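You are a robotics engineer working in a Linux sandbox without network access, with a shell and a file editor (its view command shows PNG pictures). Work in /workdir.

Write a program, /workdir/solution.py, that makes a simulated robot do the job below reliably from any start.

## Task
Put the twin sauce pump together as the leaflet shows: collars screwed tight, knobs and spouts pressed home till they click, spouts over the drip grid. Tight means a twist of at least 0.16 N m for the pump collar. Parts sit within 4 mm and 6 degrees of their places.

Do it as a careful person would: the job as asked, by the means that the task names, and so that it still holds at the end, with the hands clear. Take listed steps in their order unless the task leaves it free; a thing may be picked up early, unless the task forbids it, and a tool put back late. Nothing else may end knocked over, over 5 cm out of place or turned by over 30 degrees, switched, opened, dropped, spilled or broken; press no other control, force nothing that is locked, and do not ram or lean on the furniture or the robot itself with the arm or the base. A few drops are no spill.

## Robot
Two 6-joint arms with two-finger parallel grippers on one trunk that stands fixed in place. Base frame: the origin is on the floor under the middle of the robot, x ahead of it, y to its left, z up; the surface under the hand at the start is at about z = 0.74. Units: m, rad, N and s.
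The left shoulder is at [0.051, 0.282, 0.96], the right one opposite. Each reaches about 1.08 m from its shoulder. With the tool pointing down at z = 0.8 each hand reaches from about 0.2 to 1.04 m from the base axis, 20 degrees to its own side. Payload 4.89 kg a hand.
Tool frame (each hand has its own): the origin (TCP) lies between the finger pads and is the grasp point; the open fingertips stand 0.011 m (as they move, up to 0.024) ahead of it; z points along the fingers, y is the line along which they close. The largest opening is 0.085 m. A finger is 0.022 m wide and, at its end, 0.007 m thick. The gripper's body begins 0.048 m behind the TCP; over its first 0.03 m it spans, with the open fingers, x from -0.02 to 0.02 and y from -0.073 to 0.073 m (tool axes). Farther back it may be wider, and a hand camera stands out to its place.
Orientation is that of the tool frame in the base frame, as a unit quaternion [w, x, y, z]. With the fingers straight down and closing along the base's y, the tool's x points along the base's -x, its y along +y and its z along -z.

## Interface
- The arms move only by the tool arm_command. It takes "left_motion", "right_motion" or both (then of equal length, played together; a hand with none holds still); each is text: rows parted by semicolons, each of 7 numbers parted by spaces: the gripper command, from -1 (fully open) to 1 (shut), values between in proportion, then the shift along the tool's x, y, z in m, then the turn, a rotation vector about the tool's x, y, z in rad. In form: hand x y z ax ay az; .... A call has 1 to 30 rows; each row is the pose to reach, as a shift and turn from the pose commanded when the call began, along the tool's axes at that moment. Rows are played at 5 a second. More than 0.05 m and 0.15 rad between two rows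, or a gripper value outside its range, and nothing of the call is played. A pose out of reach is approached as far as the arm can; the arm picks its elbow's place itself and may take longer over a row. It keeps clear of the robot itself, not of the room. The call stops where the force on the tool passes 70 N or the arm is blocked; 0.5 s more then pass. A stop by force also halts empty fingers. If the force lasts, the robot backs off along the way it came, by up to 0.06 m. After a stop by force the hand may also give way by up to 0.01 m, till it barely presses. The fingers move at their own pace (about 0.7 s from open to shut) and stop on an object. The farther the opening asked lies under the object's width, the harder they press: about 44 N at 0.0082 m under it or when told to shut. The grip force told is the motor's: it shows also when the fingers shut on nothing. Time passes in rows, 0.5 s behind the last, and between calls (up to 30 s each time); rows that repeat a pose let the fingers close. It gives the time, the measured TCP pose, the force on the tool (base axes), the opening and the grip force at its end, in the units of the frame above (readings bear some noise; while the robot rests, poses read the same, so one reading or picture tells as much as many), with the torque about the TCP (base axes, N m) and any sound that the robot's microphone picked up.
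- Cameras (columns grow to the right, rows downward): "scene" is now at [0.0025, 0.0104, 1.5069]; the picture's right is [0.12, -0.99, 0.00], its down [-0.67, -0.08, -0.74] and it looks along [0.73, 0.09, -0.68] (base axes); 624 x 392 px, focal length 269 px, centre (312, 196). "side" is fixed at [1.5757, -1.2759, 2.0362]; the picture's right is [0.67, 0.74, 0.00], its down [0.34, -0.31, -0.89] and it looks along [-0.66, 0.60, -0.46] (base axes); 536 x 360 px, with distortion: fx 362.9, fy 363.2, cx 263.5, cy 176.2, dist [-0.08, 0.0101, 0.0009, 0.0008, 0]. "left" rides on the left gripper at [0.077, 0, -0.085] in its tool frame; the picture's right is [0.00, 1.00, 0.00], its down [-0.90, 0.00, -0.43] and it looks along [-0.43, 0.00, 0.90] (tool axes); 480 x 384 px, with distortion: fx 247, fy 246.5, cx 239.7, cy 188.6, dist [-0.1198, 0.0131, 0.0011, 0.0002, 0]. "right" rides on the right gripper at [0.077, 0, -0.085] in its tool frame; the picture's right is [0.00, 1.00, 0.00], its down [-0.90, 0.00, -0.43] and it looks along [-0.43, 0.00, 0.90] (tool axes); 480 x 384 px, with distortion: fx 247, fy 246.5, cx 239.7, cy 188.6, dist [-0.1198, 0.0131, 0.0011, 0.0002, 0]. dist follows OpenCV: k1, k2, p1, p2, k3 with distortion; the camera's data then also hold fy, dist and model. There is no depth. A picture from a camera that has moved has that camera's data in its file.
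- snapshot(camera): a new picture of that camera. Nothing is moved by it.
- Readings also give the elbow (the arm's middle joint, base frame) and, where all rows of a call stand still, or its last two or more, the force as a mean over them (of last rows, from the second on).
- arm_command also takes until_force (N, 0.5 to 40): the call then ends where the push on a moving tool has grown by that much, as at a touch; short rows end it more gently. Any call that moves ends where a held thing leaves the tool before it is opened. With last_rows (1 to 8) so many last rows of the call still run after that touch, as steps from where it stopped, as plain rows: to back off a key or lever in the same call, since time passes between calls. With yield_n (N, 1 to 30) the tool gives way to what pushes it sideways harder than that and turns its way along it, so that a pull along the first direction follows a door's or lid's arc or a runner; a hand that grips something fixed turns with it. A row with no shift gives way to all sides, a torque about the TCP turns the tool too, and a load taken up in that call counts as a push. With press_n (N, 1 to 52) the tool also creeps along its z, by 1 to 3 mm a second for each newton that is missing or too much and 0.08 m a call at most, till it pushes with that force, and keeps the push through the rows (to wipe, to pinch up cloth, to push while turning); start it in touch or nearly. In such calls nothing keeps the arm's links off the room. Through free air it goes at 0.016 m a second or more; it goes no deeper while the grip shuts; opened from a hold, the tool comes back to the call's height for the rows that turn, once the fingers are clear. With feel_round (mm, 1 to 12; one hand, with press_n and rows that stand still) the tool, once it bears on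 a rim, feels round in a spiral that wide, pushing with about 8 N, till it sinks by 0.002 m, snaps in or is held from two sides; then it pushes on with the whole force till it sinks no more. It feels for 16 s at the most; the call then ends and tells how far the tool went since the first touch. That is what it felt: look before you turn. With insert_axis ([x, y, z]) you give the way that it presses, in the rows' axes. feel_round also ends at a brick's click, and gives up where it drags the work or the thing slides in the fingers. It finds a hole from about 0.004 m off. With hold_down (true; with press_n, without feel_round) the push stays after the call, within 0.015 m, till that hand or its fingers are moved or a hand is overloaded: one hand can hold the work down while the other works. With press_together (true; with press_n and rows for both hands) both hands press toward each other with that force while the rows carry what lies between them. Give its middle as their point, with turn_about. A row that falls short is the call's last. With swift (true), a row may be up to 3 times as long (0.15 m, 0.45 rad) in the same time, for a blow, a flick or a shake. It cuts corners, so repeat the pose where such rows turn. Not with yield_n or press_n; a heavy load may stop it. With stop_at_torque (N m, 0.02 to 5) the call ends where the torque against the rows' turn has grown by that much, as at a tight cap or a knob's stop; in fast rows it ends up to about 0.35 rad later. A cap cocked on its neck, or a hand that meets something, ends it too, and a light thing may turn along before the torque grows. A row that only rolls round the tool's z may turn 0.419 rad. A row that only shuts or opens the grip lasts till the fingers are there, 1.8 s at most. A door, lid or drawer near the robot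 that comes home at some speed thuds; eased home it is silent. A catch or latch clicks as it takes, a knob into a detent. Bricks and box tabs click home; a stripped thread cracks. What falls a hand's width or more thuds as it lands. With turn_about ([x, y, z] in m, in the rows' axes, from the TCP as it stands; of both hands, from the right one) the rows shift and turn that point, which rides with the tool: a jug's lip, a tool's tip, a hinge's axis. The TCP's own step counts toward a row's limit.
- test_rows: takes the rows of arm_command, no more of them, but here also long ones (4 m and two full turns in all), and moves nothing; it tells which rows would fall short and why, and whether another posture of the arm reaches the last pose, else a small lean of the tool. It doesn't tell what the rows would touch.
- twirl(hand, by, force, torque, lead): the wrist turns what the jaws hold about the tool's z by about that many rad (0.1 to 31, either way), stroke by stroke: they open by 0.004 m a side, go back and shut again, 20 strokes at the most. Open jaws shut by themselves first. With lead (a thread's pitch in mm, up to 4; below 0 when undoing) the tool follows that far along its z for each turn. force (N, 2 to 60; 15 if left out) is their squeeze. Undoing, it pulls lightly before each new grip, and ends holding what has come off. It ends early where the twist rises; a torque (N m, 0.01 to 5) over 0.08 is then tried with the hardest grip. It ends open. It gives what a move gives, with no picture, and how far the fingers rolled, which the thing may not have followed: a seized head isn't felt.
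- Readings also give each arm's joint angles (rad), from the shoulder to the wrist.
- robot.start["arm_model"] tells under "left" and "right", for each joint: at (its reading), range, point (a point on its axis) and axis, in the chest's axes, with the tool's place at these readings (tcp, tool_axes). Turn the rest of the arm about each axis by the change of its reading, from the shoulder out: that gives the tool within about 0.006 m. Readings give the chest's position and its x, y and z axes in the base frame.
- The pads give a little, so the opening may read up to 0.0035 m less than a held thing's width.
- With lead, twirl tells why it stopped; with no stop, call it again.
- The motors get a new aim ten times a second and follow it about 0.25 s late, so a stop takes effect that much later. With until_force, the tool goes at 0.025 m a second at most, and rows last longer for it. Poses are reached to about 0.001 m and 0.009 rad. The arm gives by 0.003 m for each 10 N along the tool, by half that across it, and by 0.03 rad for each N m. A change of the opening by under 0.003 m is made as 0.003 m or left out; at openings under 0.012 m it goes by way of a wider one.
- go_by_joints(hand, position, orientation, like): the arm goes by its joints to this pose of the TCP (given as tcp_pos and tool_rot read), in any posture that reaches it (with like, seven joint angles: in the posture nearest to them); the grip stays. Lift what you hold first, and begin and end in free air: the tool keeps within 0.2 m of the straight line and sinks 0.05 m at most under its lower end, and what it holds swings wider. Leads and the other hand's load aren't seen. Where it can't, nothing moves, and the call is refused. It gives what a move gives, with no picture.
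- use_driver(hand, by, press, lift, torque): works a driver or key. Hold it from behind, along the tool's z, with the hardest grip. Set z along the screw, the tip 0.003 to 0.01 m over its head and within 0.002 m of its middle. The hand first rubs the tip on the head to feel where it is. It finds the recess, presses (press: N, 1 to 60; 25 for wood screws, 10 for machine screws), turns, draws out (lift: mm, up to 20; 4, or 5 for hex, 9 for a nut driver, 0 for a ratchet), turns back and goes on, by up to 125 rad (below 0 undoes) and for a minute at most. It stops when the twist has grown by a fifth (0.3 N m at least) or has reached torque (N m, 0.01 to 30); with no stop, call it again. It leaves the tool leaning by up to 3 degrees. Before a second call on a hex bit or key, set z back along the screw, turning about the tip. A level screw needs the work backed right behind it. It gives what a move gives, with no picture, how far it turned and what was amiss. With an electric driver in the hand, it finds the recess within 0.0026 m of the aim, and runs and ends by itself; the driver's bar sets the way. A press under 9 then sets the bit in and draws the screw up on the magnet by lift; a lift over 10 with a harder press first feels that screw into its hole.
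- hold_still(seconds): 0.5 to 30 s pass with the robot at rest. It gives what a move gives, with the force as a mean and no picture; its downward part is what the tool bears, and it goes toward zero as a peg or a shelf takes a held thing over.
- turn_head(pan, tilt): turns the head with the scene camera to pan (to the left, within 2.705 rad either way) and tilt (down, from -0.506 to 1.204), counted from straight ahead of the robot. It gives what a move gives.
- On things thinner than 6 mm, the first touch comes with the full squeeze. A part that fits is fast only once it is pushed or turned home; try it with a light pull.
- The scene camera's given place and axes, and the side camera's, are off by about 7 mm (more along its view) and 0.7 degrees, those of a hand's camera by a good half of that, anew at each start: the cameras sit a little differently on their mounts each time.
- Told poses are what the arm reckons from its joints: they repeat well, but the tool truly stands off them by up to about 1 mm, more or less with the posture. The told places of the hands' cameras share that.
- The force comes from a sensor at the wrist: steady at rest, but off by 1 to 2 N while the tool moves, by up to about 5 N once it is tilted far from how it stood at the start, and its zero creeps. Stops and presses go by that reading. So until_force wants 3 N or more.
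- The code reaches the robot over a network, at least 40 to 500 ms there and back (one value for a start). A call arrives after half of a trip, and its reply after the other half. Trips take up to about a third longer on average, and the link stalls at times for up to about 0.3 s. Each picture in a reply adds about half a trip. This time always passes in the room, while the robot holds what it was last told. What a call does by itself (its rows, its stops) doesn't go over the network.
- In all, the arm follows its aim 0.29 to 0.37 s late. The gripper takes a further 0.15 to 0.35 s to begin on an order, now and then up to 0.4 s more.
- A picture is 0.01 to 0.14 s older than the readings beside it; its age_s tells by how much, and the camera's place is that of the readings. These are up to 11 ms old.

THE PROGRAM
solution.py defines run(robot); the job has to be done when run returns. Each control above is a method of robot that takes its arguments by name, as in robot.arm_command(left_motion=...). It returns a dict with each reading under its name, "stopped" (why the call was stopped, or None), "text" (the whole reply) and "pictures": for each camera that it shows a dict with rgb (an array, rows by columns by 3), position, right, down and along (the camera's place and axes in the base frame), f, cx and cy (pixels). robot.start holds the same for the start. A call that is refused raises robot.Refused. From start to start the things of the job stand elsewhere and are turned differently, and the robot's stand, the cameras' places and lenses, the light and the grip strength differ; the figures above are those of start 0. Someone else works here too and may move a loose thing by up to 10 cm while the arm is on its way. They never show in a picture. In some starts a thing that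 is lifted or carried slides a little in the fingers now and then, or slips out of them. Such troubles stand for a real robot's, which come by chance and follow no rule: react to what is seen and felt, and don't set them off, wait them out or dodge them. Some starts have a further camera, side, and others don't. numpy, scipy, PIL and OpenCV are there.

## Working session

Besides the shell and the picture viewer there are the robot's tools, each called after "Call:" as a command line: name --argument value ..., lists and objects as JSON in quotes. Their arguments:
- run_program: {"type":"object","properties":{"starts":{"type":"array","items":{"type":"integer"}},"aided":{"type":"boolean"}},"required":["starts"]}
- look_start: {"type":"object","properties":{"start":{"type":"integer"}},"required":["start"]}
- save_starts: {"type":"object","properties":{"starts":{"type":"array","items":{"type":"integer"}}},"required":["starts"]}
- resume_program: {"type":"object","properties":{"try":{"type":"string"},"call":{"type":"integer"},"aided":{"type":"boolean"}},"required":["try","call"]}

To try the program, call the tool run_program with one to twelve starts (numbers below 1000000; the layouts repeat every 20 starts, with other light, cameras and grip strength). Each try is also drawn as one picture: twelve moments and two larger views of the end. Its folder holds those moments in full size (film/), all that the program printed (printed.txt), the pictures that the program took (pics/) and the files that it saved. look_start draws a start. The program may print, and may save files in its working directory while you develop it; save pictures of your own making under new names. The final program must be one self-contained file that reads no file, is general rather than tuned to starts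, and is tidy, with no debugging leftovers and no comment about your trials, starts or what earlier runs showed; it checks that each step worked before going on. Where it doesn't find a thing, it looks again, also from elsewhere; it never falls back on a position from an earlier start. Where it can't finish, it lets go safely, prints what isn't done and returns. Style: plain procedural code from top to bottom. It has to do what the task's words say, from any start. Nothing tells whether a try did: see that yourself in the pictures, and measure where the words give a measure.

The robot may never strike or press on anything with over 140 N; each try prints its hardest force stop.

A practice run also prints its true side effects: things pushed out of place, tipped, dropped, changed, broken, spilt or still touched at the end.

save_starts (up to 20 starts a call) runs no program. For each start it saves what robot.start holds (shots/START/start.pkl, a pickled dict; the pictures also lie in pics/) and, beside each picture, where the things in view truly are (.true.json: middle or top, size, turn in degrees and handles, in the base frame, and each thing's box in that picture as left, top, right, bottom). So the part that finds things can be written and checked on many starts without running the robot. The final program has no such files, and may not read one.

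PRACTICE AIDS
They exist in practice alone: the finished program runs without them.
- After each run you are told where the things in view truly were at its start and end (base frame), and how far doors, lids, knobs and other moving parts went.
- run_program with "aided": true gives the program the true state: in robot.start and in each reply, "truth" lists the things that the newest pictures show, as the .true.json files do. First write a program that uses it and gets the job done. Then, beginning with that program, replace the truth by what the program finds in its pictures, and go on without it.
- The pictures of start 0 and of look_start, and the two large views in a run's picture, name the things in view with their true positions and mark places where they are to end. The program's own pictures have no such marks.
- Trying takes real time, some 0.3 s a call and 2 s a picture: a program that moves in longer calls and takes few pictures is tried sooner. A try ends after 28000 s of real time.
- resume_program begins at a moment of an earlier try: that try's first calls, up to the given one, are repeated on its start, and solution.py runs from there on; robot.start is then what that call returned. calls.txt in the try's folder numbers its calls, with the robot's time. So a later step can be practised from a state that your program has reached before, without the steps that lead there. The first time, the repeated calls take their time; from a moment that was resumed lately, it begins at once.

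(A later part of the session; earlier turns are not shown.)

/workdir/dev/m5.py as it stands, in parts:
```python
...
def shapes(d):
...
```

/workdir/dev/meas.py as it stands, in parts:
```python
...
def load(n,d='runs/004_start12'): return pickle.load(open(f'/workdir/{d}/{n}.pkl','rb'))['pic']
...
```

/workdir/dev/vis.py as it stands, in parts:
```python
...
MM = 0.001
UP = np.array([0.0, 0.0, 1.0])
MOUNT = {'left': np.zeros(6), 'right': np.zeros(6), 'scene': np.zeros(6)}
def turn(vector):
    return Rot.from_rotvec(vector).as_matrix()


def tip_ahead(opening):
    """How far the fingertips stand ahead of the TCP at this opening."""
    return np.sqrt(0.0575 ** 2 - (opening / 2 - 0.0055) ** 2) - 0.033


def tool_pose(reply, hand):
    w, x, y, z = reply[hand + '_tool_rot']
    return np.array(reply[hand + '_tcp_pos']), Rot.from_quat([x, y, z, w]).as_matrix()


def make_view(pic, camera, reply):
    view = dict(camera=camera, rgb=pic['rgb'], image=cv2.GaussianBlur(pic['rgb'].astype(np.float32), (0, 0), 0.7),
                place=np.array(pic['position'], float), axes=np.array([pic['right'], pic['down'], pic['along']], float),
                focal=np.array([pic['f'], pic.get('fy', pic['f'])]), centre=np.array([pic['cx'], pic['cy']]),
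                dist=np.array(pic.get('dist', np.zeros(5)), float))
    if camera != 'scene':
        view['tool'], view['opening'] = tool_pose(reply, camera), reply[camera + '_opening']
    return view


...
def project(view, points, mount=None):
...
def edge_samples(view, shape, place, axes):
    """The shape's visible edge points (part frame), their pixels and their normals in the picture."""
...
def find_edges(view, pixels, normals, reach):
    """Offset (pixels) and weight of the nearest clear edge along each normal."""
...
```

View /workdir/pics/a.png

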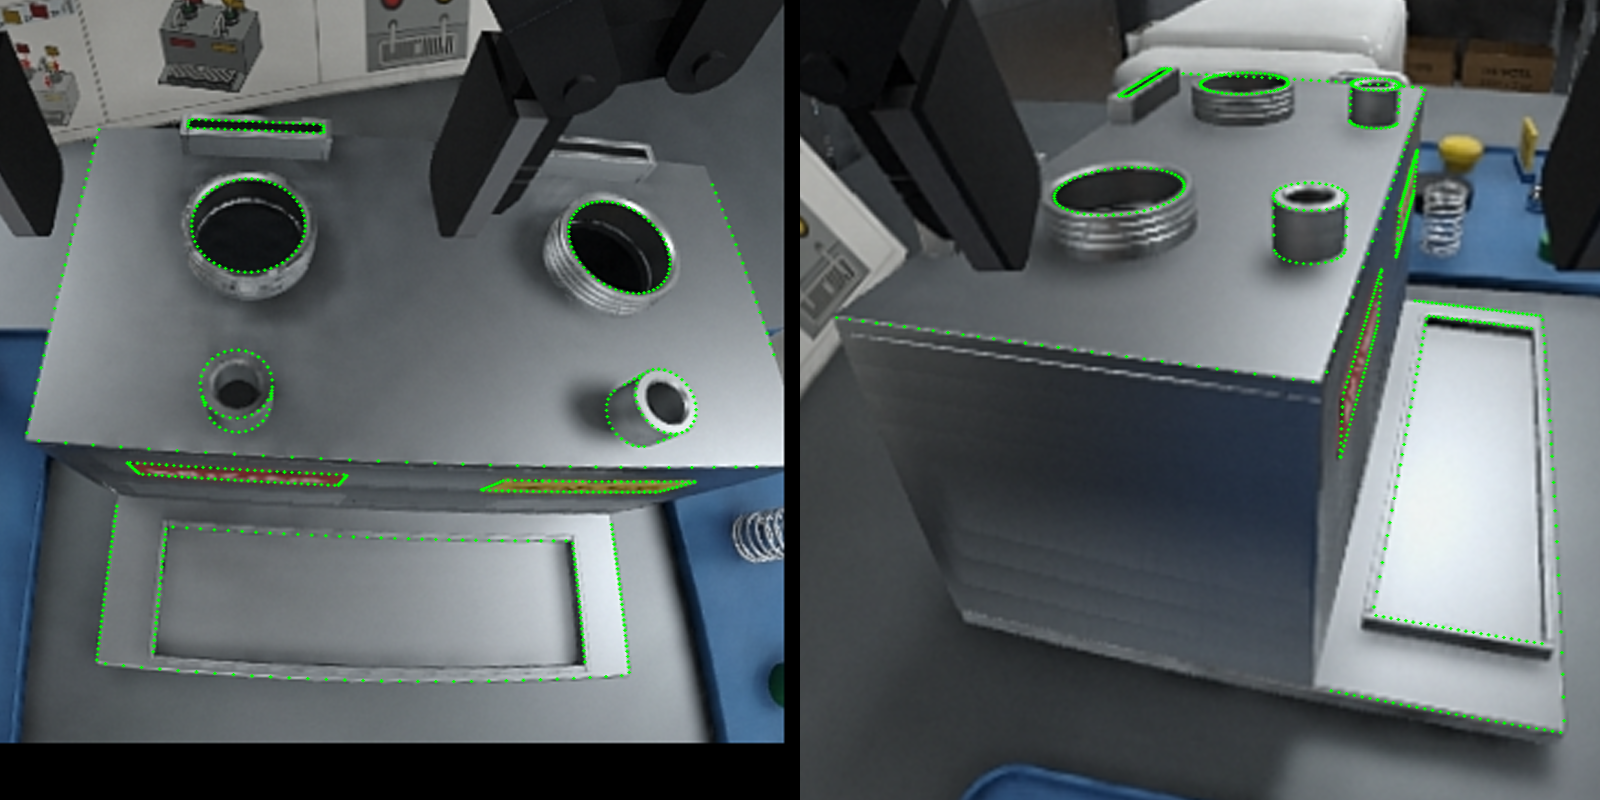

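```bash
cd /workdir
python3 - <<'E'
import pickle,numpy as np
for s in range(20):
    m=pickle.load(open(f'/workdir/shots/{s}/start.pkl','rb'))['arm_model']
    o=[]
    for h in m:
        P=np.array(m[h]['point']); o+= [P[0].tolist(), np.round([np.linalg.norm(P[i+1]-P[i]) for i in (0,2,3,4,5)]+[np.linalg.norm(P[6]-m[h]['tcp'])],3).tolist()]
    if s in(0,7,13): print(s,o)
E
cat > dev/shapes.py <<'E'


def circle(z, radius, part='all', at=(0, 0)):
    return [('circle', (*at, z), radius, part)]


def wall(low, high, radius, at=(0, 0)):
    return [('tube', (*at, low), (*at, high), radius)]


def lines(*corners, facing=None):
    return [('line', a, b) + ((facing,) if facing else ()) for a, b in zip(corners, corners[1:])]


def rectangle(x0, x1, y0, y1, z):
    return lines((x0, y0, z), (x1, y0, z), (x1, y1, z), (x0, y1, z), (x0, y0, z))


# Edges of the parts in mm, from the middle of the foot; x points away from the station's front.
SHAPES = {
    'pan': rectangle(-27.6, 27.6, -99.6, 99.6, 20),
    'grid': rectangle(-23.5, 23.5, -95, 95, 16),
    'cylinder': circle(88, 22.2) + circle(88, 17) + circle(0, 18.5, 'near') + wall(0, 50, 18.5),
    'ball': [('ball', (0, 0, 9.5), 9.5)],
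    'spring': circle(44, 14, 'far') + circle(1, 14, 'near') + wall(2, 43, 14),
    'plunger': circle(16, 14.7, 'far') + circle(0, 14.7, 'near') + wall(0, 16, 14.7) + wall(28, 93, 5.9) + circle(95, 4.9),
    'collar': circle(16, 27.9) + circle(0, 27.9, 'near') + wall(0, 16, 27.9),
    'ring': circle(14, 11.8) + circle(0, 11.8, 'near') + wall(0, 14, 11.8),
    'knob': circle(24, 15.1) + circle(19.4, 18.9) + circle(11.4, 18.9, 'near') + wall(11.4, 19.4, 18.9),
    'sign': lines((-2, 24.7, 12), (-2, 24.7, 42), (-2, -24.7, 42), (-2, -24.7, 12)) + lines((2, 24.7, 42), (2, -24.7, 42)),
    'spout': wall(38, 62, 5.9) + [('tube', (-10, 0, 74), (-50, 0, 74), 5.9)] + wall(54, 62, 5.9, (-60.5, 0)) + circle(54, 5.9, 'near', (-60.5, 0)),
}
SIDE = {'left': 1, 'right': -1}
NECK, SOCKET, SLOT, LEDGE = 50, -8, 96.4, -68
BODY = lines((105, 130, 134.5), (-25, 130, 134.5), (-25, -130, 134.5), (105, -130, 134.5))
BODY += lines((-30, 129.5, 13), (-105, 129.5, 13), (-105, -129.5, 13), (-30, -129.5, 13))
FRAME = lines((-97, 101.6, 19.5), (-39, 101.6, 19.5), (-39, -101.6, 19.5), (-97, -101.6, 19.5))
BORES = []
for y in (65, -65):
    BODY += lines((-25.4, y - 37.7, 88.4), (-25.4, y + 37.7, 88.4), (-25.4, y + 37.7, 111.1), (-25.4, y - 37.7, 111.1), (-25.4, y - 37.7, 88.4), facing=(-1, 0, 0))
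    BODY += wall(137, 148, 10.3, (SOCKET, y)) + circle(134.5, 10.3, 'near', (SOCKET, y)) + circle(150.3, 10.3, 'all', (SOCKET, y))
    BODY += rectangle(SLOT - 2.3, SLOT + 2.3, y - 25.8, y + 25.8, 146)
    BORES += circle(147, 19.2, 'all', (NECK, y))
E
cat > dev/fit.py <<'E'


def freedom(shift=(0, 0, 0), twist=(0, 0, 0), axes=np.eye(3), lever=np.zeros(3)):
    """The ways a thing may move in a fit, each scaled by its expected size; turns are about a point 'lever' off it."""
    ways = [np.r_[size * axis, 0, 0, 0] for size, axis in zip(shift, axes.T) if size]
    ways += [size * np.r_[np.cross(lever, axis), axis] for size, axis in zip(twist, axes.T) if size]
    return np.array(ways).reshape(-1, 6)


def refine(views, things, reaches=(5, 3, 2, 1.5, 1.5), with_mount=False):
    """Move the things (and the camera's mount) until their outlines lie on the pictures' edges."""
    camera = views[0]['camera']
    spread = np.array([0.004] * 3 + [0.008] * 3)
    first = np.cumsum([0] + [len(thing['free']) for thing in things])
    state = np.r_[np.zeros(first[-1]), MOUNT[camera] / spread if with_mount else []]
    for reach in reaches:
        slopes, misses, weights = [np.zeros((0, len(state)))], [np.zeros(0)], [np.zeros(0)]
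        for k, thing in enumerate(things):
            hits, errors = [np.zeros(0)], [np.zeros(0)]
            for view in views:
                points, pixels, normals = edge_samples(view, thing['shape'], thing['place'], thing['axes'])
                if len(points) < 4:
                    continue
                offset, weight = find_edges(view, pixels, normals, reach)
                arm = points @ thing['axes'].T
                world = thing['place'] + arm
                across = lambda moved: ((moved - pixels) * normals).sum(1) / 1e-5
                by_shift = np.stack([across(project(view, world + 1e-5 * e)) for e in np.eye(3)], 1)
                slope = np.zeros((len(points), len(state)))
                slope[:, first[k]:first[k + 1]] = np.c_[by_shift, np.cross(arm, by_shift)] @ thing['free'].T
                if with_mount:
                    slope[:, -6:] = np.stack([across(project(view, world, MOUNT[camera] + 1e-5 * e)) for e in np.eye(6)], 1) * spread
                slopes.append(slope)
                misses.append(offset)
                weights.append(weight)
                hits.append(weight * np.exp(-0.5 * (offset / 0.7) ** 2))
            hits = np.concatenate(hits)
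            thing['count'], thing['match'] = len(hits), hits.sum() / max(len(hits), 12)
        slope, miss, weight = np.concatenate(slopes), np.concatenate(misses), np.concatenate(weights)
        step = np.zeros(len(state))
        for width in (1.0, 0.6, 0.4, 0.25, 0.25, 0.25):
            trust = (weight / 0.6) ** 2 / (1 + ((miss - slope @ step) / (width * reach)) ** 2) ** 2
            step = np.linalg.solve(slope.T @ (slope * trust[:, None]) + np.eye(len(state)), slope.T @ (miss * trust) - state)
        state += step
        for k, thing in enumerate(things):
            change = step[first[k]:first[k + 1]] @ thing['free']
            thing['place'], thing['axes'] = thing['place'] + change[:3], turn(change[3:]) @ thing['axes']
        if with_mount:
            MOUNT[camera] = state[-6:] * spread
E
cat > dev/mot.py <<'E'


DOWN = np.diag([-1.0, 1.0, -1.0])
STATE = {'opening': {'left': 0.085, 'right': 0.085}}


def call(control, **arguments):
    STATE['reply'] = getattr(STATE['robot'], control)(**arguments)
    return STATE['reply']


def reading(hand, name):
    return np.array(STATE['reply'][hand + '_' + name])


def where(hand):
    return tool_pose(STATE['reply'], hand)


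def pointing(yaw=0.0, lean=0.0):
    """Tool axes with the fingers down, turned by yaw and leaning their tips away from the camera."""
    return turn(yaw * UP) @ turn([0, -lean, 0]) @ DOWN


def yaw_of(axes):
    return np.arctan2(-axes[0, 1], axes[1, 1])


def play(hand, rows, **options):
    grip = np.clip(1 - 2 * STATE['opening'][hand] / 0.085, -1, 1)
    text = '; '.join(' '.join(f'{value:.5f}' for value in (grip, *row)) for row in rows)
    return call('arm_command', **{hand + '_motion': text}, **options)


def move(hand, place=None, axes=None, stride=0.035, rest=0, **options):
    """A straight move of the TCP that starts and ends softly."""
    for _ in range(6):
        here, now = where(hand)
        shift = np.zeros(3) if place is None else (place - here) @ now
        twist = np.zeros(3) if axes is None else Rot.from_matrix(now.T @ axes).as_rotvec()
        count = int(np.ceil(max(np.linalg.norm(shift) / stride, np.linalg.norm(twist) / 0.13, 1)))
        paces = np.ones(count) if count < 3 else np.r_[0.35, 0.7, np.ones(count - 2), 0.7, 0.35]
        shares = np.r_[np.cumsum(paces) / paces.sum(), np.ones(rest)]
        reply = play(hand, shares[:30, None] * np.r_[shift, twist], **options)
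        if len(shares) <= 30 or reply['stopped']:
            break
    return reply


def settle(hand, place, axes):
    """Move there and take out what is left of the arm's error."""
    for _ in range(4):
        move(hand, place, axes)
        here, now = where(hand)
        print('      settle', np.round((here - place) / MM, 2), np.round(Rot.from_matrix(now @ axes.T).as_rotvec() / MM, 1))
        if np.linalg.norm(here - place) < 0.0003 and Rot.from_matrix(now.T @ axes).magnitude() < 0.004:
            break


def set_jaws(hand, opening):
    STATE['opening'][hand] = opening
    play(hand, np.zeros((2, 6)))
    return float(reading(hand, 'opening'))


def look(hand):
    reply = STATE['robot'].snapshot(camera=hand)
    return make_view(reply['pictures'][hand], hand, STATE['reply'])
E
sed -i "s/centre=np.array(\[pic\['cx'\], pic\['cy'\]\])/centre=np.array([pic['cx'], pic['cy']]) - 0.5/" dev/vis.py
cat > dev/xdev.py <<'E'

import pickle, re
N = [0]
def look(hand, tag=''):
    reply = STATE['robot'].snapshot(camera=hand)
    N[0] += 1
    name = f'v{N[0]:03d}'
    pickle.dump(dict(pic=reply['pictures'][hand], cam=hand, tag=tag, mount={k: v.copy() for k, v in MOUNT.items()}, truth=reply.get('truth'), r={k: v for k, v in STATE['reply'].items() if k not in ('pictures', 'truth')}), open(name + '.pkl', 'wb'))
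    cv2.imwrite(name + '.png', reply['pictures'][hand]['rgb'][..., ::-1])
    STATE['truth'] = reply.get('truth')
    return make_view(reply['pictures'][hand], hand, STATE['reply'])
def say(tag, hand):
    r = STATE['reply']
    extra = [l for l in r['text'].split('\n') if not re.match(r'(time_s|left|right|chest|head)', l)]
    print(tag, np.round(reading(hand, 'tcp_pos') / MM, 1), 'F', reading(hand, 'force'), 'T', reading(hand, 'wrist_torque'), 'o', r[hand + '_opening'], 'g', r[hand + '_finger_force'], r['stopped'] or '', extra or '')
def truth(name, near):
    c = [t for t in STATE['truth'] if name in t['name']]
    t = min(c, key=lambda t: np.linalg.norm(np.array(t['centre'][:2]) - near[:2]))
    return np.r_[t['centre'][:2], t['foot_top_z'][0]], turn(UP * np.radians(t['yaw'] + 90))
def show(tag, t):
    print(tag, np.round(t['place'] / MM, 1), np.round(np.degrees(Rot.from_matrix(t['axes']).as_rotvec()), 2), 'match', round(t['match'], 2), t['count'])
E
cat > dev/e4.py <<'E'

def run(robot):
    STATE.update(robot=robot, reply=robot.start, truth=robot.start['truth'])
    T0 = robot.start['truth']
    for hand, y in (('left', 0.37), ('right', -0.24)):
        STATE['truth'] = T0
        things = []
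        for n in ('cylinder', 'ring', 'plunger') + (('collar',) if hand == 'left' else ()):
            p, R = truth(n, np.array([0.8, y]))
            things.append(dict(n=n, shape=SHAPES[n], place=p, axes=R, free=freedom((0.01, 0.01, 0.0005))))
        if hand == 'right':
            things.append(dict(n='collar', shape=SHAPES['collar'], place=(truth('ball', np.array([0.8, y]))[0] + truth('plunger', np.array([0.8, y]))[0]) / 2, axes=np.eye(3), free=freedom((0.01, 0.01, 0.0005))))
        views = []
        for p, yaw in (((0.80, y, 0.98), 0), ((0.82, y, 0.89), 0.9), ((0.82, y, 0.89), -0.9), ((0.84, y, 0.88), 0)):
            settle(hand, np.array(p), pointing(yaw))
            views.append(look(hand))
        refine(views, things, (7, 5, 3, 2, 1.5, 1.5), True)
        print(hand, 'mount', MOUNT[hand].round(5).tolist())
        for t in things: show(t['n'], t)
        move(hand, np.array([0.66, y * 1.2, 0.98]), pointing())
    hand = 'left'
    STATE['truth'] = T0
    p, R = truth('station', np.zeros(2))
    st = dict(shape=BODY + FRAME + BORES, place=p, axes=R, free=freedom((0.01, 0.01, 0.001), (0, 0, 0.1)))
    move(hand, p + R @ [-0.12, 0.0, 0.22], pointing(0, 0.3))
    refine([look(hand)], [st]); show('station', st)
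    p, R = st['place'], st['axes']
    A = pointing(yaw_of(R), 0.3)
    tip = p + R @ [-0.074, 0, 0.013 + 0.0033]
    move(hand, tip - 0.011 * A[:, 2] + 0.03 * UP, A)
    move(hand, tip - 0.011 * A[:, 2] + 0.008 * UP, A); say('above', hand)
    move(hand, tip - 0.011 * A[:, 2] - 0.006 * UP, A, stride=0.002, until_force=4); say('touch', hand)
    print('expected', tip - 0.011 * A[:, 2])
    z = where(hand)[0][2] + 0.002
    goal = np.array([0.745, 0.045, 0.74])
    q = p + R @ [-0.097 + 0.011, 0, 0] - 0.011 * A[:, 2]; q[2] = z
    move(hand, q, A, stride=0.005); say('hook', hand)
    A = pointing(0, 0.3)
    q = goal + [-0.097 + 0.011, 0, 0] - 0.011 * A[:, 2]; q[2] = z
    move(hand, q, A, stride=0.008); say('drawn', hand)
    move(hand, q + [0.008, 0, 0], A)
    move(hand, q + [0.0, 0, 0.05], A)
    move(hand, goal + [-0.03, 0.0, 0.22], pointing(0, 0.0))
    v = look(hand)
    st['place'], st['axes'] = truth('station', np.zeros(2)); print(st['place'], np.degrees(yaw_of(st['axes'])))
    refine([v], [st]); show('station', st)
    move(hand, np.array([0.66, 0.4, 0.98]), pointing())
E
cat > mk.sh <<'E'
cd /workdir/dev; cat vis.py shapes.py fit.py mot.py xdev.py "$@" > ../solution.py
E
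sh mk.sh e4.py
```

```text
0 [[0.06, 0.42, 0.0], [0.138, 0.445, 0.392, 0.127, 0.141, 0.142], [0.06, -0.42, 0.0], [0.138, 0.445, 0.392, 0.127, 0.142, 0.142]]
7 [[0.06, 0.42, 0.0], [0.138, 0.445, 0.392, 0.127, 0.141, 0.142], [0.06, -0.42, 0.0], [0.138, 0.445, 0.392, 0.127, 0.141, 0.142]]
13 [[0.06, 0.42, 0.0], [0.138, 0.445, 0.392, 0.127, 0.141, 0.142], [0.06, -0.42, 0.0], [0.138, 0.445, 0.392, 0.127, 0.141, 0.142]]
```

Call:
run_program --starts '[12]' --aided true

```text
start 12: the program ran to its end; ended at 74 s after 54 calls; force stops 0; side effects: none; picture: runs/006_start12/film.png
truly, at the start (base frame, m): sauce pump station middle [0.877, 0.049, 0.815], turned -93.0 degrees; pump cylinder middle [0.91, 0.44, 0.788], turned -90.0 degrees; valve ball middle [0.75, 0.355, 0.753], turned -90.0 degrees; pump spring middle [0.83, 0.44, 0.766], turned -90.0 degrees; pump plunger middle [0.91, 0.355, 0.791], turned -90.0 degrees; portion ring middle [0.75, 0.44, 0.751], turned -90.0 degrees; ketchup sign middle [0.75, 0.27, 0.765], turned -90.0 degrees; pump cylinder middle [0.906, -0.167, 0.788], turned -87.0 degrees; valve ball middle [0.751, -0.261, 0.753], turned -87.0 degrees; pump spring middle [0.826, -0.172, 0.766], turned -87.0 degrees; pump plunger middle [0.911, -0.252, 0.791], turned -87.0 degrees; portion ring middle [0.746, -0.176, 0.751], turned -87.0 degrees; mustard sign middle [0.755, -0.346, 0.765], turned -87.0 degrees; drip pan middle [0.685, 0.355, 0.754], turned -90.0 degrees; drip grid middle [0.686, -0.264, 0.76], turned -87.0 degrees; pump collar middle [0.83, 0.355, 0.752], turned -90.0 degrees
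truly, at the end (base frame, m): sauce pump station middle [0.86, 0.05, 0.815], turned -92.0 degrees; pump cylinder middle [0.91, 0.44, 0.788], turned -90.0 degrees; valve ball middle [0.75, 0.355, 0.753], turned -90.0 degrees; pump spring middle [0.83, 0.44, 0.766], turned -90.0 degrees; pump plunger middle [0.91, 0.355, 0.791], turned -90.0 degrees; portion ring middle [0.75, 0.44, 0.751], turned -90.0 degrees; ketchup sign middle [0.75, 0.27, 0.765], turned -90.0 degrees; pump cylinder middle [0.906, -0.167, 0.788], turned -87.0 degrees; valve ball middle [0.751, -0.261, 0.753], turned -87.0 degrees; pump spring middle [0.826, -0.172, 0.766], turned -87.0 degrees; pump plunger middle [0.911, -0.252, 0.791], turned -87.0 degrees; portion ring middle [0.746, -0.176, 0.751], turned -87.0 degrees; mustard sign middle [0.755, -0.346, 0.765], turned -87.0 degrees; drip pan middle [0.685, 0.355, 0.754], turned -90.0 degrees; drip grid middle [0.686, -0.264, 0.76], turned -87.0 degrees; pump collar middle [0.83, 0.355, 0.752], turned -90.0 degrees
4.5 -2.2]
      settle [-0.3  0.2 -0.4] [2.7 0.9 2.2]
      settle [ 0.8 -0.8 -0.2] [4.5 0.1 4. ]
      settle [0.  0.2 0.4] [-4.5 -0.1 -4.1]
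      settle [ 0.1  0.  -0.3] [-4.5 -0.1 -4.1]
      settle [-0.2  0.4 -0.1] [ 0. -6.  6.]
      settle [-0.1 -0.4 -0.3] [0. 4. 6.]
      settle [-0.4  0.5  0.9] [ 0.  4. -4.]
      settle [ 0.8 -0.8  0. ] [ 0. -6. -4.]
left mount [-0.00143, 0.00103, -0.00201, 0.00452, -0.00085, -0.00126]
cylinder [911.7 438.6 744. ] [0. 0. 0.] match 0.7 589
ring [831.3 438.1 744. ] [0. 0. 0.] match 0.46 240
plunger [911.5 353.5 744.1] [0. 0. 0.] match 0.49 459
collar [831.3 353.7 743.9] [0. 0. 0.] match 0.5 352
      settle [ 0.3 -0.2 -0.2] [-2.  0.  0.]
      settle [ 0.2 -0.4  0.1] [0. 0. 0.]
      settle [-0.9  0.5  0.1] [0. 0. 0.]
      settle [ 0.3 -0.7  0.1] [0. 0. 0.]
      settle [ 0.   0.  -0.3] [-0.1 -4.5  0.5]
      settle [ 0.1  0.1 -0.4] [-1.7  3.6  0.5]
      settle [-0.1  0.2  0.6] [-1.7  3.6  0.5]
      settle [-0.1  0.1 -0.1] [ 8.9 -4.6  0.5]
      settle [-0.1  0.4  0. ] [-2.7  3.5 -4.1]
      settle [-0.1  0.4  0. ] [-2.7  3.5 -4.1]
      settle [-0.1 -0.8  0.2] [-2.6 -5.4  4. ]
      settle [ 0.8  0.1 -0.3] [6.2 3.7 4. ]
      settle [-0.5  0.   0.7] [-2.  0. -6.]
      settle [ 0.6  0.1 -0.2] [-2.  0.  4.]
      settle [-0.4  0.  -0.2] [-2.  0.  4.]
      settle [ 0.2 -0.1 -0.1] [ 8.  0. -6.]
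right mount [0.00425, 0.00267, -0.00941, -0.00064, 0.00178, -0.00181]
cylinder [ 906.3 -167.9  744.1] [0. 0. 3.] match 0.62 521
ring [ 829.1 -171.2  744. ] [0. 0. 3.] match 0.3 241
plunger [ 918.  -252.9  744.1] [0. 0. 3.] match 0.2 423
collar [ 830.8 -256.7  743.7] [0. 0. 0.] match 0.48 355
station [878.4  47.5 740.1] [ 0.    0.   -3.12] match 0.55 649
above [801.4  51.2 775. ] F [ 0.   0.4 -1.2] T [-0.07 -0.03  0.  ] o 0.0851 g 0.0  
touch [801.5  51.7 768.2] F [-0.3 -1.   0.2] T [ 0.09 -0.04  0.03] o 0.0851 g 0.2 stopped in row 8 (left hand): the force on the tool changed by as much as was asked; the commanded pose now lies on the row's line, as far along as the tool got ["stopped in row 8 (left hand): the force on the tool changed by as much as was asked; the commanded pose now lies on the row's line, as far along as the tool got"]
expected [0.80125623 0.05166421 0.76690331]
hook [789.   52.2 770.3] F [ 0.8 -0.7 -1.3] T [ 0.04 -0.06  0.05] o 0.0851 g 0.1  
drawn [655.8  44.4 770.2] F [ 0.2 -0.4 -1.3] T [0.04 0.   0.  ] o 0.0851 g 0.0  
[0.86 0.05 0.74] -2.0
station [861.9  48.  739.6] [ 0.    0.   -2.31] match 0.57 366
```

```bash
cd /workdir; sed -i "s/if name in t\['name'\]/if name in t['name'].split()/" dev/xdev.py; cat > dev/e5.py <<'E'

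def err(hand, p, A):
    here, now = where(hand)
    return f"{np.round((here - p) / MM, 1)}{np.round(Rot.from_matrix(now @ A.T).as_rotvec() / MM).astype(int)}"

def run(robot):
    STATE.update(robot=robot, reply=robot.start, truth=robot.start['truth'])
    hand = 'left'
    A = pointing(0.02)
    rng = np.random.default_rng(0)
    for mode in ('pos', 'half', 'wait'):
        for k in range(4):
            move(hand, np.array([0.75, 0.35, 0.95]) + rng.normal(0, 0.03, 3), pointing(rng.normal(0, 0.3)))
            p = np.array([0.79, 0.11, 0.98])
            move(hand, p, A); o = [err(hand, p, A)]
            for j in range(3):
                if mode == 'pos': move(hand, p)
                if mode == 'half': move(hand, (p + where(hand)[0]) / 2)
                if mode == 'wait': play(hand, np.zeros((2, 6)))
                o.append(err(hand, p, A))
            play(hand, np.outer(np.arange(1, 7) / 6, [0, 0, 0.02, 0, 0, 0])); o.append('down' + err(hand, p - 0.02 * UP, A))
            print(mode, *o)
    p, R = np.array([0.8784, 0.0475, 0.74]), turn(UP * np.radians(-3.1))
    A = pointing(yaw_of(R), 0.3)
    tip = p + R @ [-0.078, 0, 0.013 + 0.0033]
    move(hand, tip - 0.011 * A[:, 2] + 0.15 * UP - [0.03, 0, 0], A)
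    move(hand, tip - 0.011 * A[:, 2] + 0.008 * UP, A)
    move(hand, tip - 0.011 * A[:, 2] - 0.006 * UP, A, stride=0.002, until_force=4); say('touch', hand)
    play(hand, [np.r_[-0.002 * UP @ A, 0, 0, 0]] * 2); say('press', hand)
    for k in range(8):
        play(hand, np.outer(np.arange(1, 5) / 4, np.r_[np.array([-0.008 if k < 4 else -0.024, 0, 0]) @ A, 0, 0, 0])); say('drag', hand)
    move(hand, where(hand)[0] + [0.004, 0, 0.05], A)
E
sh mk.sh e5.py
```

```text
(no output)
```

Call:
run_program --starts '[12]' --aided true

```text
start 12: the program ran to its end; ended at 144 s after 85 calls; force stops 0; side effects: none; picture: runs/007_start12/film.png
truly, at the start (base frame, m): sauce pump station middle [0.877, 0.049, 0.815], turned -93.0 degrees; pump cylinder middle [0.91, 0.44, 0.788], turned -90.0 degrees; valve ball middle [0.75, 0.355, 0.753], turned -90.0 degrees; pump spring middle [0.83, 0.44, 0.766], turned -90.0 degrees; pump plunger middle [0.91, 0.355, 0.791], turned -90.0 degrees; portion ring middle [0.75, 0.44, 0.751], turned -90.0 degrees; ketchup sign middle [0.75, 0.27, 0.765], turned -90.0 degrees; pump cylinder middle [0.906, -0.167, 0.788], turned -87.0 degrees; valve ball middle [0.751, -0.261, 0.753], turned -87.0 degrees; pump spring middle [0.826, -0.172, 0.766], turned -87.0 degrees; pump plunger middle [0.911, -0.252, 0.791], turned -87.0 degrees; portion ring middle [0.746, -0.176, 0.751], turned -87.0 degrees; mustard sign middle [0.755, -0.346, 0.765], turned -87.0 degrees; drip pan middle [0.685, 0.355, 0.754], turned -90.0 degrees; drip grid middle [0.686, -0.264, 0.76], turned -87.0 degrees; pump collar middle [0.83, 0.355, 0.752], turned -90.0 degrees
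truly, at the end (base frame, m): sauce pump station middle [0.765, 0.054, 0.815], turned -93.0 degrees; pump cylinder middle [0.91, 0.44, 0.788], turned -90.0 degrees; valve ball middle [0.75, 0.355, 0.753], turned -90.0 degrees; pump plunger middle [0.91, 0.355, 0.791], turned -90.0 degrees; portion ring middle [0.75, 0.44, 0.751], turned -90.0 degrees; ketchup sign middle [0.75, 0.27, 0.765], turned -90.0 degrees; pump cylinder middle [0.906, -0.167, 0.788], turned -87.0 degrees; valve ball middle [0.751, -0.261, 0.753], turned -87.0 degrees; pump spring middle [0.826, -0.172, 0.766], turned -87.0 degrees; pump plunger middle [0.911, -0.252, 0.791], turned -87.0 degrees; portion ring middle [0.746, -0.176, 0.751], turned -87.0 degrees; mustard sign middle [0.755, -0.346, 0.765], turned -87.0 degrees; drip pan middle [0.685, 0.355, 0.754], turned -90.0 degrees; drip grid middle [0.686, -0.264, 0.76], turned -87.0 degrees; pump collar middle [0.83, 0.355, 0.752], turned -90.0 degrees; red pump knob middle [0.807, 0.27, 0.756], turned -90.0 degrees
4] [ 0.1  0.2 -0.1][ 0  0 -4] [ 0.1  0.1 -0.1][ 0  0 -4] [ 0.1  0.1 -0.1][ 0  0 -4] down[-0.1  0.1  0.2][ 0  0 -4]
pos [-0.7 -1.1 -0.9][ 6  6 -2] [ 0.1 -0.3 -0.7][ 4  6 -2] [0.1 0.3 0.2][ 6  6 -2] [0.2 0.1 0.1][ 6  6 -2] down[ 0.1  0.1 -0.1][ 6  6 -2]
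half [0.5 0.4 0.4][2 2 2] [0.4 0.4 0.4][0 2 2] [0.4 0.4 0.3][0 2 2] [0.4 0.4 0.4][0 2 2] down[-0.1  0.2 -0.1][0 2 2]
half [ 0.5 -0.1 -0.7][0 2 4] [ 0.5  0.1 -0.6][-2  2  4] [-0.3  0.3  0. ][-2  2  4] [-0.3  0.3  0.1][-2  2  4] down[-0.3 -0.1  0.1][-2  2  4]
half [-1.3 -0.6 -1.9][ 6  2 -4] [-0.4 -0.5 -0.8][ 6  2 -4] [-0.4  0.4 -0.1][ 6  2 -4] [-0.4  0.4 -0.1][ 6  2 -4] down[-0.6 -0.1 -0.3][ 6  2 -4]
half [0.3 0.  0.1][-2  2  0] [0.3 0.1 0.1][-2  2  0] [0.3 0.1 0.1][-2  2  0] [0.3 0.1 0.1][-2  2  0] down[ 0.   0.  -0.1][-2  2  0]
wait [-0.1 -1.   0.6][-2  0  0] [ 0.  -0.6  0.7][-4  0  0] [ 0.  -0.7  0.7][-4  0  0] [-0.1 -0.7  0.7][-4  0  0] down[ 0.7 -0.8  0.5][-4  0  0]
wait [ 0.2  0.3 -0.5][6 2 2] [ 0.2  0.4 -0.6][6 2 4] [ 0.2  0.4 -0.6][6 2 4] [ 0.2  0.4 -0.6][6 2 4] down[ 0.   0.2 -0.8][6 2 4]
wait [-0.4  0.1 -0.5][-2  0  0] [-0.4  0.3 -0.6][-2 -2  2] [-0.4  0.3 -0.7][-2 -2  2] [-0.4  0.3 -0.6][-2 -2  2] down[ 0.   0.3 -0.5][-2 -2  2]
wait [ 0.  -0.1 -1.5][10 -2  0] [-0.1  0.1 -1.5][10 -2  0] [ 0.   0.1 -1.5][10 -2  0] [ 0.   0.1 -1.5][10 -2  0] down[ 0.  -0.1 -1.3][10 -2  0]
touch [797.3  51.5 768.1] F [ 0.  -0.2  0.7] T [ 0.03 -0.05  0.04] o 0.0851 g 0.1 stopped in row 8 (left hand): the force on the tool changed by as much as was asked; the commanded pose now lies on the row's line, as far along as the tool got ["stopped in row 8 (left hand): the force on the tool changed by as much as was asked; the commanded pose now lies on the row's line, as far along as the tool got"]
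press [797.3  51.5 768.1] F [-0.9  0.3  3.8] T [0.02 0.01 0.01] o 0.0851 g 0.2  
drag [790.4  52.5 768.1] F [ 1.  -0.4  1.6] T [ 0.08 -0.12  0.06] o 0.0851 g 0.3  
drag [787.1  52.8 768.9] F [16.3 -1.6  1.8] T [ 0.11 -0.12  0.02] o 0.0851 g 0.1  
drag [779.4  53.  770.6] F [17.2 -1.1  3.6] T [-0.03 -0.19 -0.03] o 0.0851 g 0.0  
drag [771.8  53.1 770.8] F [18.1 -0.1  4.3] T [ 0.05 -0.26 -0.13] o 0.0851 g 0.1  
drag [749.1  53.3 772.8] F [17.3  0.2 10.1] T [ 0.08 -0.14 -0.13] o 0.0851 g 0.2  
drag [724.8  52.8 773.8] F [19.6  0.3 10. ] T [-0.14 -0.18  0.13] o 0.0851 g 0.4  
drag [701.6  53.3 774.5] F [19.6  0.1 11.9] T [-0.12 -0.25  0.08] o 0.0851 g 0.3  
drag [678.4  52.5 774.5] F [20.7  0.3 13.7] T [ 0.09 -0.18 -0.2 ] o 0.0855 g 0.1
```

```bash
cd /workdir; cut -c1-190 $(ls -d runs/* | tail -1)/printed.txt | head -13
```

```text
pos [0.6 0.1 0.2][6 6 0] [ 0.6 -0.1  0.1][4 6 0] [-0.6  0.  -0.8][4 6 0] [ 0.1 -0.1  0.2][4 6 0] down[ 0.3 -0.3  0.1][4 6 0]
pos [ 1.1 -0.2 -0.2][6 4 4] [ 0.4 -0.1 -0.7][6 4 4] [0.3 1.  0.2][6 4 4] [0.4 0.1 0.6][6 4 4] down[-0.2  0.   0.1][6 4 4]
pos [-1.1 -0.2  0. ][ 0  2 -4] [ 0.1  0.2 -0.1][ 0  0 -4] [ 0.1  0.1 -0.1][ 0  0 -4] [ 0.1  0.1 -0.1][ 0  0 -4] down[-0.1  0.1  0.2][ 0  0 -4]
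pos [-0.7 -1.1 -0.9][ 6  6 -2] [ 0.1 -0.3 -0.7][ 4  6 -2] [0.1 0.3 0.2][ 6  6 -2] [0.2 0.1 0.1][ 6  6 -2] down[ 0.1  0.1 -0.1][ 6  6 -2]
half [0.5 0.4 0.4][2 2 2] [0.4 0.4 0.4][0 2 2] [0.4 0.4 0.3][0 2 2] [0.4 0.4 0.4][0 2 2] down[-0.1  0.2 -0.1][0 2 2]
half [ 0.5 -0.1 -0.7][0 2 4] [ 0.5  0.1 -0.6][-2  2  4] [-0.3  0.3  0. ][-2  2  4] [-0.3  0.3  0.1][-2  2  4] down[-0.3 -0.1  0.1][-2  2  4]
half [-1.3 -0.6 -1.9][ 6  2 -4] [-0.4 -0.5 -0.8][ 6  2 -4] [-0.4  0.4 -0.1][ 6  2 -4] [-0.4  0.4 -0.1][ 6  2 -4] down[-0.6 -0.1 -0.3][ 6  2 -4]
half [0.3 0.  0.1][-2  2  0] [0.3 0.1 0.1][-2  2  0] [0.3 0.1 0.1][-2  2  0] [0.3 0.1 0.1][-2  2  0] down[ 0.   0.  -0.1][-2  2  0]
wait [-0.1 -1.   0.6][-2  0  0] [ 0.  -0.6  0.7][-4  0  0] [ 0.  -0.7  0.7][-4  0  0] [-0.1 -0.7  0.7][-4  0  0] down[ 0.7 -0.8  0.5][-4  0  0]
wait [ 0.2  0.3 -0.5][6 2 2] [ 0.2  0.4 -0.6][6 2 4] [ 0.2  0.4 -0.6][6 2 4] [ 0.2  0.4 -0.6][6 2 4] down[ 0.   0.2 -0.8][6 2 4]
wait [-0.4  0.1 -0.5][-2  0  0] [-0.4  0.3 -0.6][-2 -2  2] [-0.4  0.3 -0.7][-2 -2  2] [-0.4  0.3 -0.6][-2 -2  2] down[ 0.   0.3 -0.5][-2 -2  2]
wait [ 0.  -0.1 -1.5][10 -2  0] [-0.1  0.1 -1.5][10 -2  0] [ 0.   0.1 -1.5][10 -2  0] [ 0.   0.1 -1.5][10 -2  0] down[ 0.  -0.1 -1.3][10 -2  0]
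touch [797.3  51.5 768.1] F [ 0.  -0.2  0.7] T [ 0.03 -0.05  0.04] o 0.0851 g 0.1 stopped in row 8 (left hand): the force on the tool changed by as much as was asked; the commanded pose now 
```

```bash
cd /workdir
cat > dev/mot.py <<'E'


DOWN = np.diag([-1.0, 1.0, -1.0])
STATE = {'opening': {'left': 0.085, 'right': 0.085}, 'aim': {}}


def call(control, **arguments):
    STATE['reply'] = getattr(STATE['robot'], control)(**arguments)
    return STATE['reply']


def reading(hand, name):
    return np.array(STATE['reply'][hand + '_' + name])


def where(hand):
    return tool_pose(STATE['reply'], hand)


def aimed(hand):
    """The tool axes last commanded; the measured ones where a stop has made them uncertain."""
    measured = where(hand)[1]
    if hand not in STATE['aim'] or Rot.from_matrix(STATE['aim'][hand].T @ measured).magnitude() > 0.04:
        STATE['aim'][hand] = measured
    return STATE['aim'][hand]


def pointing(yaw=0.0, lean=0.0):
    """Tool axes with the fingers down, turned by yaw and leaning their tips away from the camera."""
    return turn(yaw * UP) @ turn([0, -lean, 0]) @ DOWN


def yaw_of(axes):
    return np.arctan2(-axes[0, 1], axes[1, 1])


def stretch(hand, place, axes):
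    """Distance from shoulder to wrist that this tool pose needs; the arm is straight at 0.817 m."""
    base = np.array(STATE['robot'].start['arm_model'][hand]['point'][0]) + STATE['robot'].start['chest position']
    wrist = place - 0.242 * axes[:, 2] - base
    out = np.sqrt(max(wrist[0] ** 2 + wrist[1] ** 2 - 0.127 ** 2, 1e-6))
    heading = np.arctan2(wrist[1], wrist[0]) + SIDE[hand] * np.arctan2(0.127, out)
    ahead = np.array([np.cos(heading), np.sin(heading), 0])
    link = np.cross(axes[:, 2], np.cross(UP, ahead))
    link /= np.linalg.norm(link)
    return np.hypot(out - 0.1 * link @ ahead, wrist[2] - 0.1 * link[2])


def lean_to_reach(hand, places, yaw, least=0.0, most=1.1):
    """The smallest lean with which the hand reaches all these places, or None."""
    for lean in np.arange(least, most + 0.01, 0.05):
        if all(stretch(hand, place, pointing(yaw, lean)) < 0.806 for place in places):
            return lean
    return None


def play(rows, **options):
    """Play rows of shifts and turns, given per hand in base axes."""
    motions, aims = {}, {}
    for hand, steps in rows.items():
        axes, steps = aimed(hand), np.array(steps, float)
        grip = np.clip(1 - 2 * STATE['opening'][hand] / 0.085, -1, 1)
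        local = np.c_[steps[:, :3] @ axes, steps[:, 3:] @ axes]
        motions[hand + '_motion'] = '; '.join(' '.join(f'{value:.5f}' for value in (grip, *row)) for row in local)
        aims[hand] = turn(steps[-1, 3:]) @ axes
    reply = call('arm_command', **motions, **options)
    for hand, axes in aims.items():
        turned = np.any(np.abs(np.array(rows[hand])[:, 3:]) > 0.01)
        STATE['aim'][hand] = where(hand)[1] if reply['stopped'] and turned else axes
    return reply


def move_hands(goals, stride=0.035, rest=0, **options):
    """Straight moves that start and end softly; goals holds a place and axes (None: as they are) per hand."""
    for _ in range(6):
        ways = {}
        for hand, (place, axes) in goals.items():
            shift = np.zeros(3) if place is None else place - where(hand)[0]
            twist = np.zeros(3) if axes is None else Rot.from_matrix(axes @ aimed(hand).T).as_rotvec()
            ways[hand] = np.r_[shift, twist]
        count = int(np.ceil(max(max(np.linalg.norm(way[:3]) / stride, np.linalg.norm(way[3:]) / 0.13, 1) for way in ways.values())))
        paces = np.ones(count) if count < 3 else np.r_[0.35, 0.7, np.ones(count - 2), 0.7, 0.35]
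        shares = np.r_[np.cumsum(paces) / paces.sum(), np.ones(rest)]
        reply = play({hand: shares[:30, None] * way for hand, way in ways.items()}, **options)
        if len(shares) <= 30 or reply['stopped']:
            break
    return reply


def move(hand, place=None, axes=None, **options):
    return move_hands({hand: (place, axes)}, **options)


def shift(hand, by, stride=0.01, rest=0, **options):
    """Shift the commanded pose, whatever pushes on the tool."""
    count = int(np.clip(np.ceil(np.linalg.norm(by) / stride), 1, 30 - rest))
    shares = np.r_[np.arange(1, count + 1) / count, np.ones(rest)]
    return play({hand: shares[:, None] * np.r_[by, 0, 0, 0]}, **options)


def settle(hand, goal, point=np.zeros(3), within=0.0003):
    """Take out what is left of the arm's error, for a point that rides with the tool."""
    for gain in (1, 0.9, 0.7, 0.6, 0.6):
        here, axes = where(hand)
        miss = goal - here - axes @ point
        if np.linalg.norm(miss * [1, 1, 0.4]) < within:
            break
        shift(hand, gain * miss)


def set_jaws(hand, opening):
    STATE['opening'][hand] = opening
    play({hand: np.zeros((2, 6))})
    return float(reading(hand, 'opening'))
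E
cat > dev/e6.py <<'E'

HOME = {'left': np.array([0.68, 0.40, 0.98]), 'right': np.array([0.68, -0.33, 0.98])}

def see_station(hand, st, extra=[]):
    v = look(hand, 'station')
    st['shape'] = BODY + extra
    refine([v], [st], (6, 4, 3, 2, 1.5, 1.5)); show('station', st)
    return v

def run(robot):
    STATE.update(robot=robot, reply=robot.start, truth=robot.start['truth'])
    T0 = robot.start['truth']
    for hand, y in (('left', 0.37), ('right', -0.24)):
        STATE['truth'] = T0
        things = []
        for n in ('cylinder', 'ring', 'plunger'):
            p, R = truth(n, np.array([0.8, y]))
            things.append(dict(n=n, shape=SHAPES[n], place=p, axes=R, free=freedom((0.01, 0.01, 0.0005))))
        for n, d in (('collar', (-0.08, 0, 0)), ('knob', (-0.1025, -0.085, 0))):
            things.append(dict(n=n, shape=SHAPES[n], place=p + R @ d, axes=R, free=freedom((0.01, 0.01, 0.0005))))
        views = []
        for p, yaw in (((0.80, y, 0.98), 0), ((0.82, y, 0.89), 0.9), ((0.82, y, 0.89), -0.9), ((0.84, y, 0.88), 0)):
            move(hand, np.array(p), pointing(yaw))
            views.append(look(hand, 'cal'))
        refine(views[:1], things, (10, 7, 5, 3), True)
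        refine(views, things, (10, 7, 5, 3, 2, 1.5, 1.5), True)
        print(hand, 'mount', MOUNT[hand].round(5).tolist())
        for t in things: show(t['n'], t)
        move(hand, HOME[hand], pointing())
    STATE['truth'] = T0
    p, R = truth('station', np.zeros(2))
    st = dict(place=p, axes=R, free=freedom((0.01, 0.01, 0.001), (0, 0, 0.1)))
    move('left', p + R @ [-0.12, 0.03, 0.22], pointing(0, 0.3))
    see_station('left', st, FRAME + BORES)
    goal = np.array([0.745, 0.045, 0.74])
    grips = {}
    for hand in ('left', 'right'):
        s = st['place'] + st['axes'] @ [SOCKET * MM, SIDE[hand] * 0.065, 0.1345]
        yaw = yaw_of(st['axes']) - SIDE[hand] * 0.6
        lean = lean_to_reach(hand, [s + 0.06 * UP], yaw, 0.5)
        A = pointing(yaw, lean)
        tip = s + (0.002 + 0.011 * np.sin(lean)) * UP + turn(yaw * UP) @ [0.005, 0, 0]
        grips[hand] = (tip - tip_ahead(0.02) * A[:, 2], A)
        STATE['opening'][hand] = 0.042
        print(hand, lean)
    move_hands({h: (p + 0.03 * UP - 0.03 * A[:, 2], A) for h, (p, A) in grips.items()})
    move_hands({h: (p + 0.02 * UP, A) for h, (p, A) in grips.items()})
    move_hands(grips, stride=0.008)
    for h in grips: say('at', h); print(grips[h][0])
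    STATE['opening'] = dict(left=0, right=0)
    play({h: np.zeros((2, 6)) for h in grips})
    for h in grips: say('shut', h)
    Q = st['axes'].T
    ends = {h: (goal + Q @ (p - st['place']) + (0.0015 + st['place'][2] - 0.74) * UP, Q @ A) for h, (p, A) in grips.items()}
    move_hands(ends, stride=0.012)
    for h in grips: say('drawn', h)
    STATE['opening'] = dict(left=0.04, right=0.04)
    play({h: np.zeros((2, 6)) for h in grips})
    move_hands({h: (p + 0.05 * UP, A) for h, (p, A) in ends.items()})
    STATE['opening'] = dict(left=0.085, right=0.085)
    move_hands({h: (HOME[h], pointing()) for h in ends})
    for hand in ('left', 'right'):
        st['place'], st['axes'] = goal, np.eye(3)
        for z in (0.98, 0.93):
            move(hand, goal + [0.04, SIDE[hand] * 0.065, z - 0.74], pointing())
            see_station(hand, st, FRAME + BORES)
        move(hand, HOME[hand], pointing())
    print(truth('station', np.zeros(2)))
E
sh mk.sh e6.py
```

```text
(no output)
```

Call:
run_program --starts '[12]' --aided true

```text
start 12: the program ran to its end; ended at 64 s after 38 calls; force stops 0; side effects: none; picture: runs/008_start12/film.png
truly, at the start (base frame, m): sauce pump station middle [0.877, 0.049, 0.815], turned -93.0 degrees; pump cylinder middle [0.91, 0.44, 0.788], turned -90.0 degrees; valve ball middle [0.75, 0.355, 0.753], turned -90.0 degrees; pump spring middle [0.83, 0.44, 0.766], turned -90.0 degrees; pump plunger middle [0.91, 0.355, 0.791], turned -90.0 degrees; portion ring middle [0.75, 0.44, 0.751], turned -90.0 degrees; ketchup sign middle [0.75, 0.27, 0.765], turned -90.0 degrees; pump cylinder middle [0.906, -0.167, 0.788], turned -87.0 degrees; valve ball middle [0.751, -0.261, 0.753], turned -87.0 degrees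; pump spring middle [0.826, -0.172, 0.766], turned -87.0 degrees; pump plunger middle [0.911, -0.252, 0.791], turned -87.0 degrees; portion ring middle [0.746, -0.176, 0.751], turned -87.0 degrees; mustard sign middle [0.755, -0.346, 0.765], turned -87.0 degrees; drip pan middle [0.685, 0.355, 0.754], turned -90.0 degrees; drip grid middle [0.686, -0.264, 0.76], turned -87.0 degrees; pump collar middle [0.83, 0.355, 0.752], turned -90.0 degrees
truly, at the end (base frame, m): sauce pump station middle [0.751, 0.044, 0.815], turned -90.0 degrees; pump cylinder middle [0.91, 0.44, 0.788], turned -90.0 degrees; valve ball middle [0.75, 0.355, 0.753], turned -90.0 degrees; pump spring middle [0.83, 0.44, 0.766], turned -90.0 degrees; pump plunger middle [0.91, 0.355, 0.791], turned -90.0 degrees; portion ring middle [0.75, 0.44, 0.751], turned -90.0 degrees; ketchup sign middle [0.75, 0.27, 0.765], turned -90.0 degrees; pump cylinder middle [0.906, -0.167, 0.788], turned -87.0 degrees; valve ball middle [0.751, -0.261, 0.753], turned -87.0 degrees; pump spring middle [0.826, -0.172, 0.766], turned -87.0 degrees; pump plunger middle [0.911, -0.252, 0.791], turned -87.0 degrees; portion ring middle [0.746, -0.176, 0.751], turned -87.0 degrees; mustard sign middle [0.755, -0.346, 0.765], turned -87.0 degrees; drip pan middle [0.685, 0.355, 0.754], turned -90.0 degrees; drip grid middle [0.686, -0.264, 0.76], turned -87.0 degrees; pump collar middle [0.83, 0.355, 0.752], turned -90.0 degrees
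left mount [-0.0012, 0.00102, -0.00182, 0.00469, -0.00339, 0.0051]
cylinder [912.  437.9 743.9] [0. 0. 0.] match 0.7 602
ring [750.4 445.9 744.2] [0. 0. 0.] match 0.19 234
plunger [911.5 352.9 744. ] [0. 0. 0.] match 0.49 468
collar [831.1 353.7 743.9] [0. 0. 0.] match 0.51 353
knob [807.6 268.8 744. ] [0. 0. 0.] match 0.55 517
right mount [0.00421, 0.0023, -0.00908, -0.00136, 0.0027, -0.00193]
cylinder [ 906.  -167.8  744. ] [0. 0. 3.] match 0.63 527
ring [ 749.9 -168.2  744. ] [0. 0. 3.] match 0.16 234
plunger [ 910.3 -252.2  744. ] [0. 0. 3.] match 0.45 454
collar [ 830.6 -256.3  743.5] [0. 0. 3.] match 0.48 352
knob [ 812.3 -342.2  744.2] [0. 0. 3.] match 0.52 522
station [878.3  46.5 740. ] [ 0.    0.   -3.68] match 0.57 587
left 0.5
right 0.5
at [869.4 116.4 902.9] F [-0.6 -0.3 -0.9] T [ 0.  -0.1  0. ] o 0.0425 g 0.0  
[0.86918933 0.11596639 0.90309757]
at [860.4 -21.7 903.3] F [ 0.2 -0.4 -0.2] T [0.04 0.06 0.07] o 0.0425 g 0.1  
[ 0.86037389 -0.02127337  0.90309757]
shut [869.1 116.6 902.9] F [-0.7  0.3 -0.4] T [-0.08 -0.04  0.08] o 0.0207 g 38.8  
shut [859.3 -19.4 903.5] F [-2.3  3.   0.4] T [0.16 0.19 0.11] o 0.0207 g 38.9  
drawn [733.5 115.8 902.1] F [ 4.4  5.1 -5.5] T [ 0.15 -0.08  0.11] o 0.0207 g 38.8  
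drawn [733.6 -26.9 901.9] F [ 1.5 -5.  -0.5] T [-0.14  0.03  0.11] o 0.0207 g 38.3  
station [747.5  43.  739.4] [ 0.    0.   -0.56] match 0.35 702
station [748.9  43.  739.5] [ 0.    0.   -0.45] match 0.3 639
station [747.2  44.2 739.8] [ 0.    0.   -0.26] match 0.28 703
station [751.7  44.5 739.5] [ 0.    0.   -0.24] match 0.46 642
(array([0.751, 0.044, 0.74 ]), array([[1., 0., 0.],
       [0., 1., 0.],
       [0., 0., 1.]]))
```

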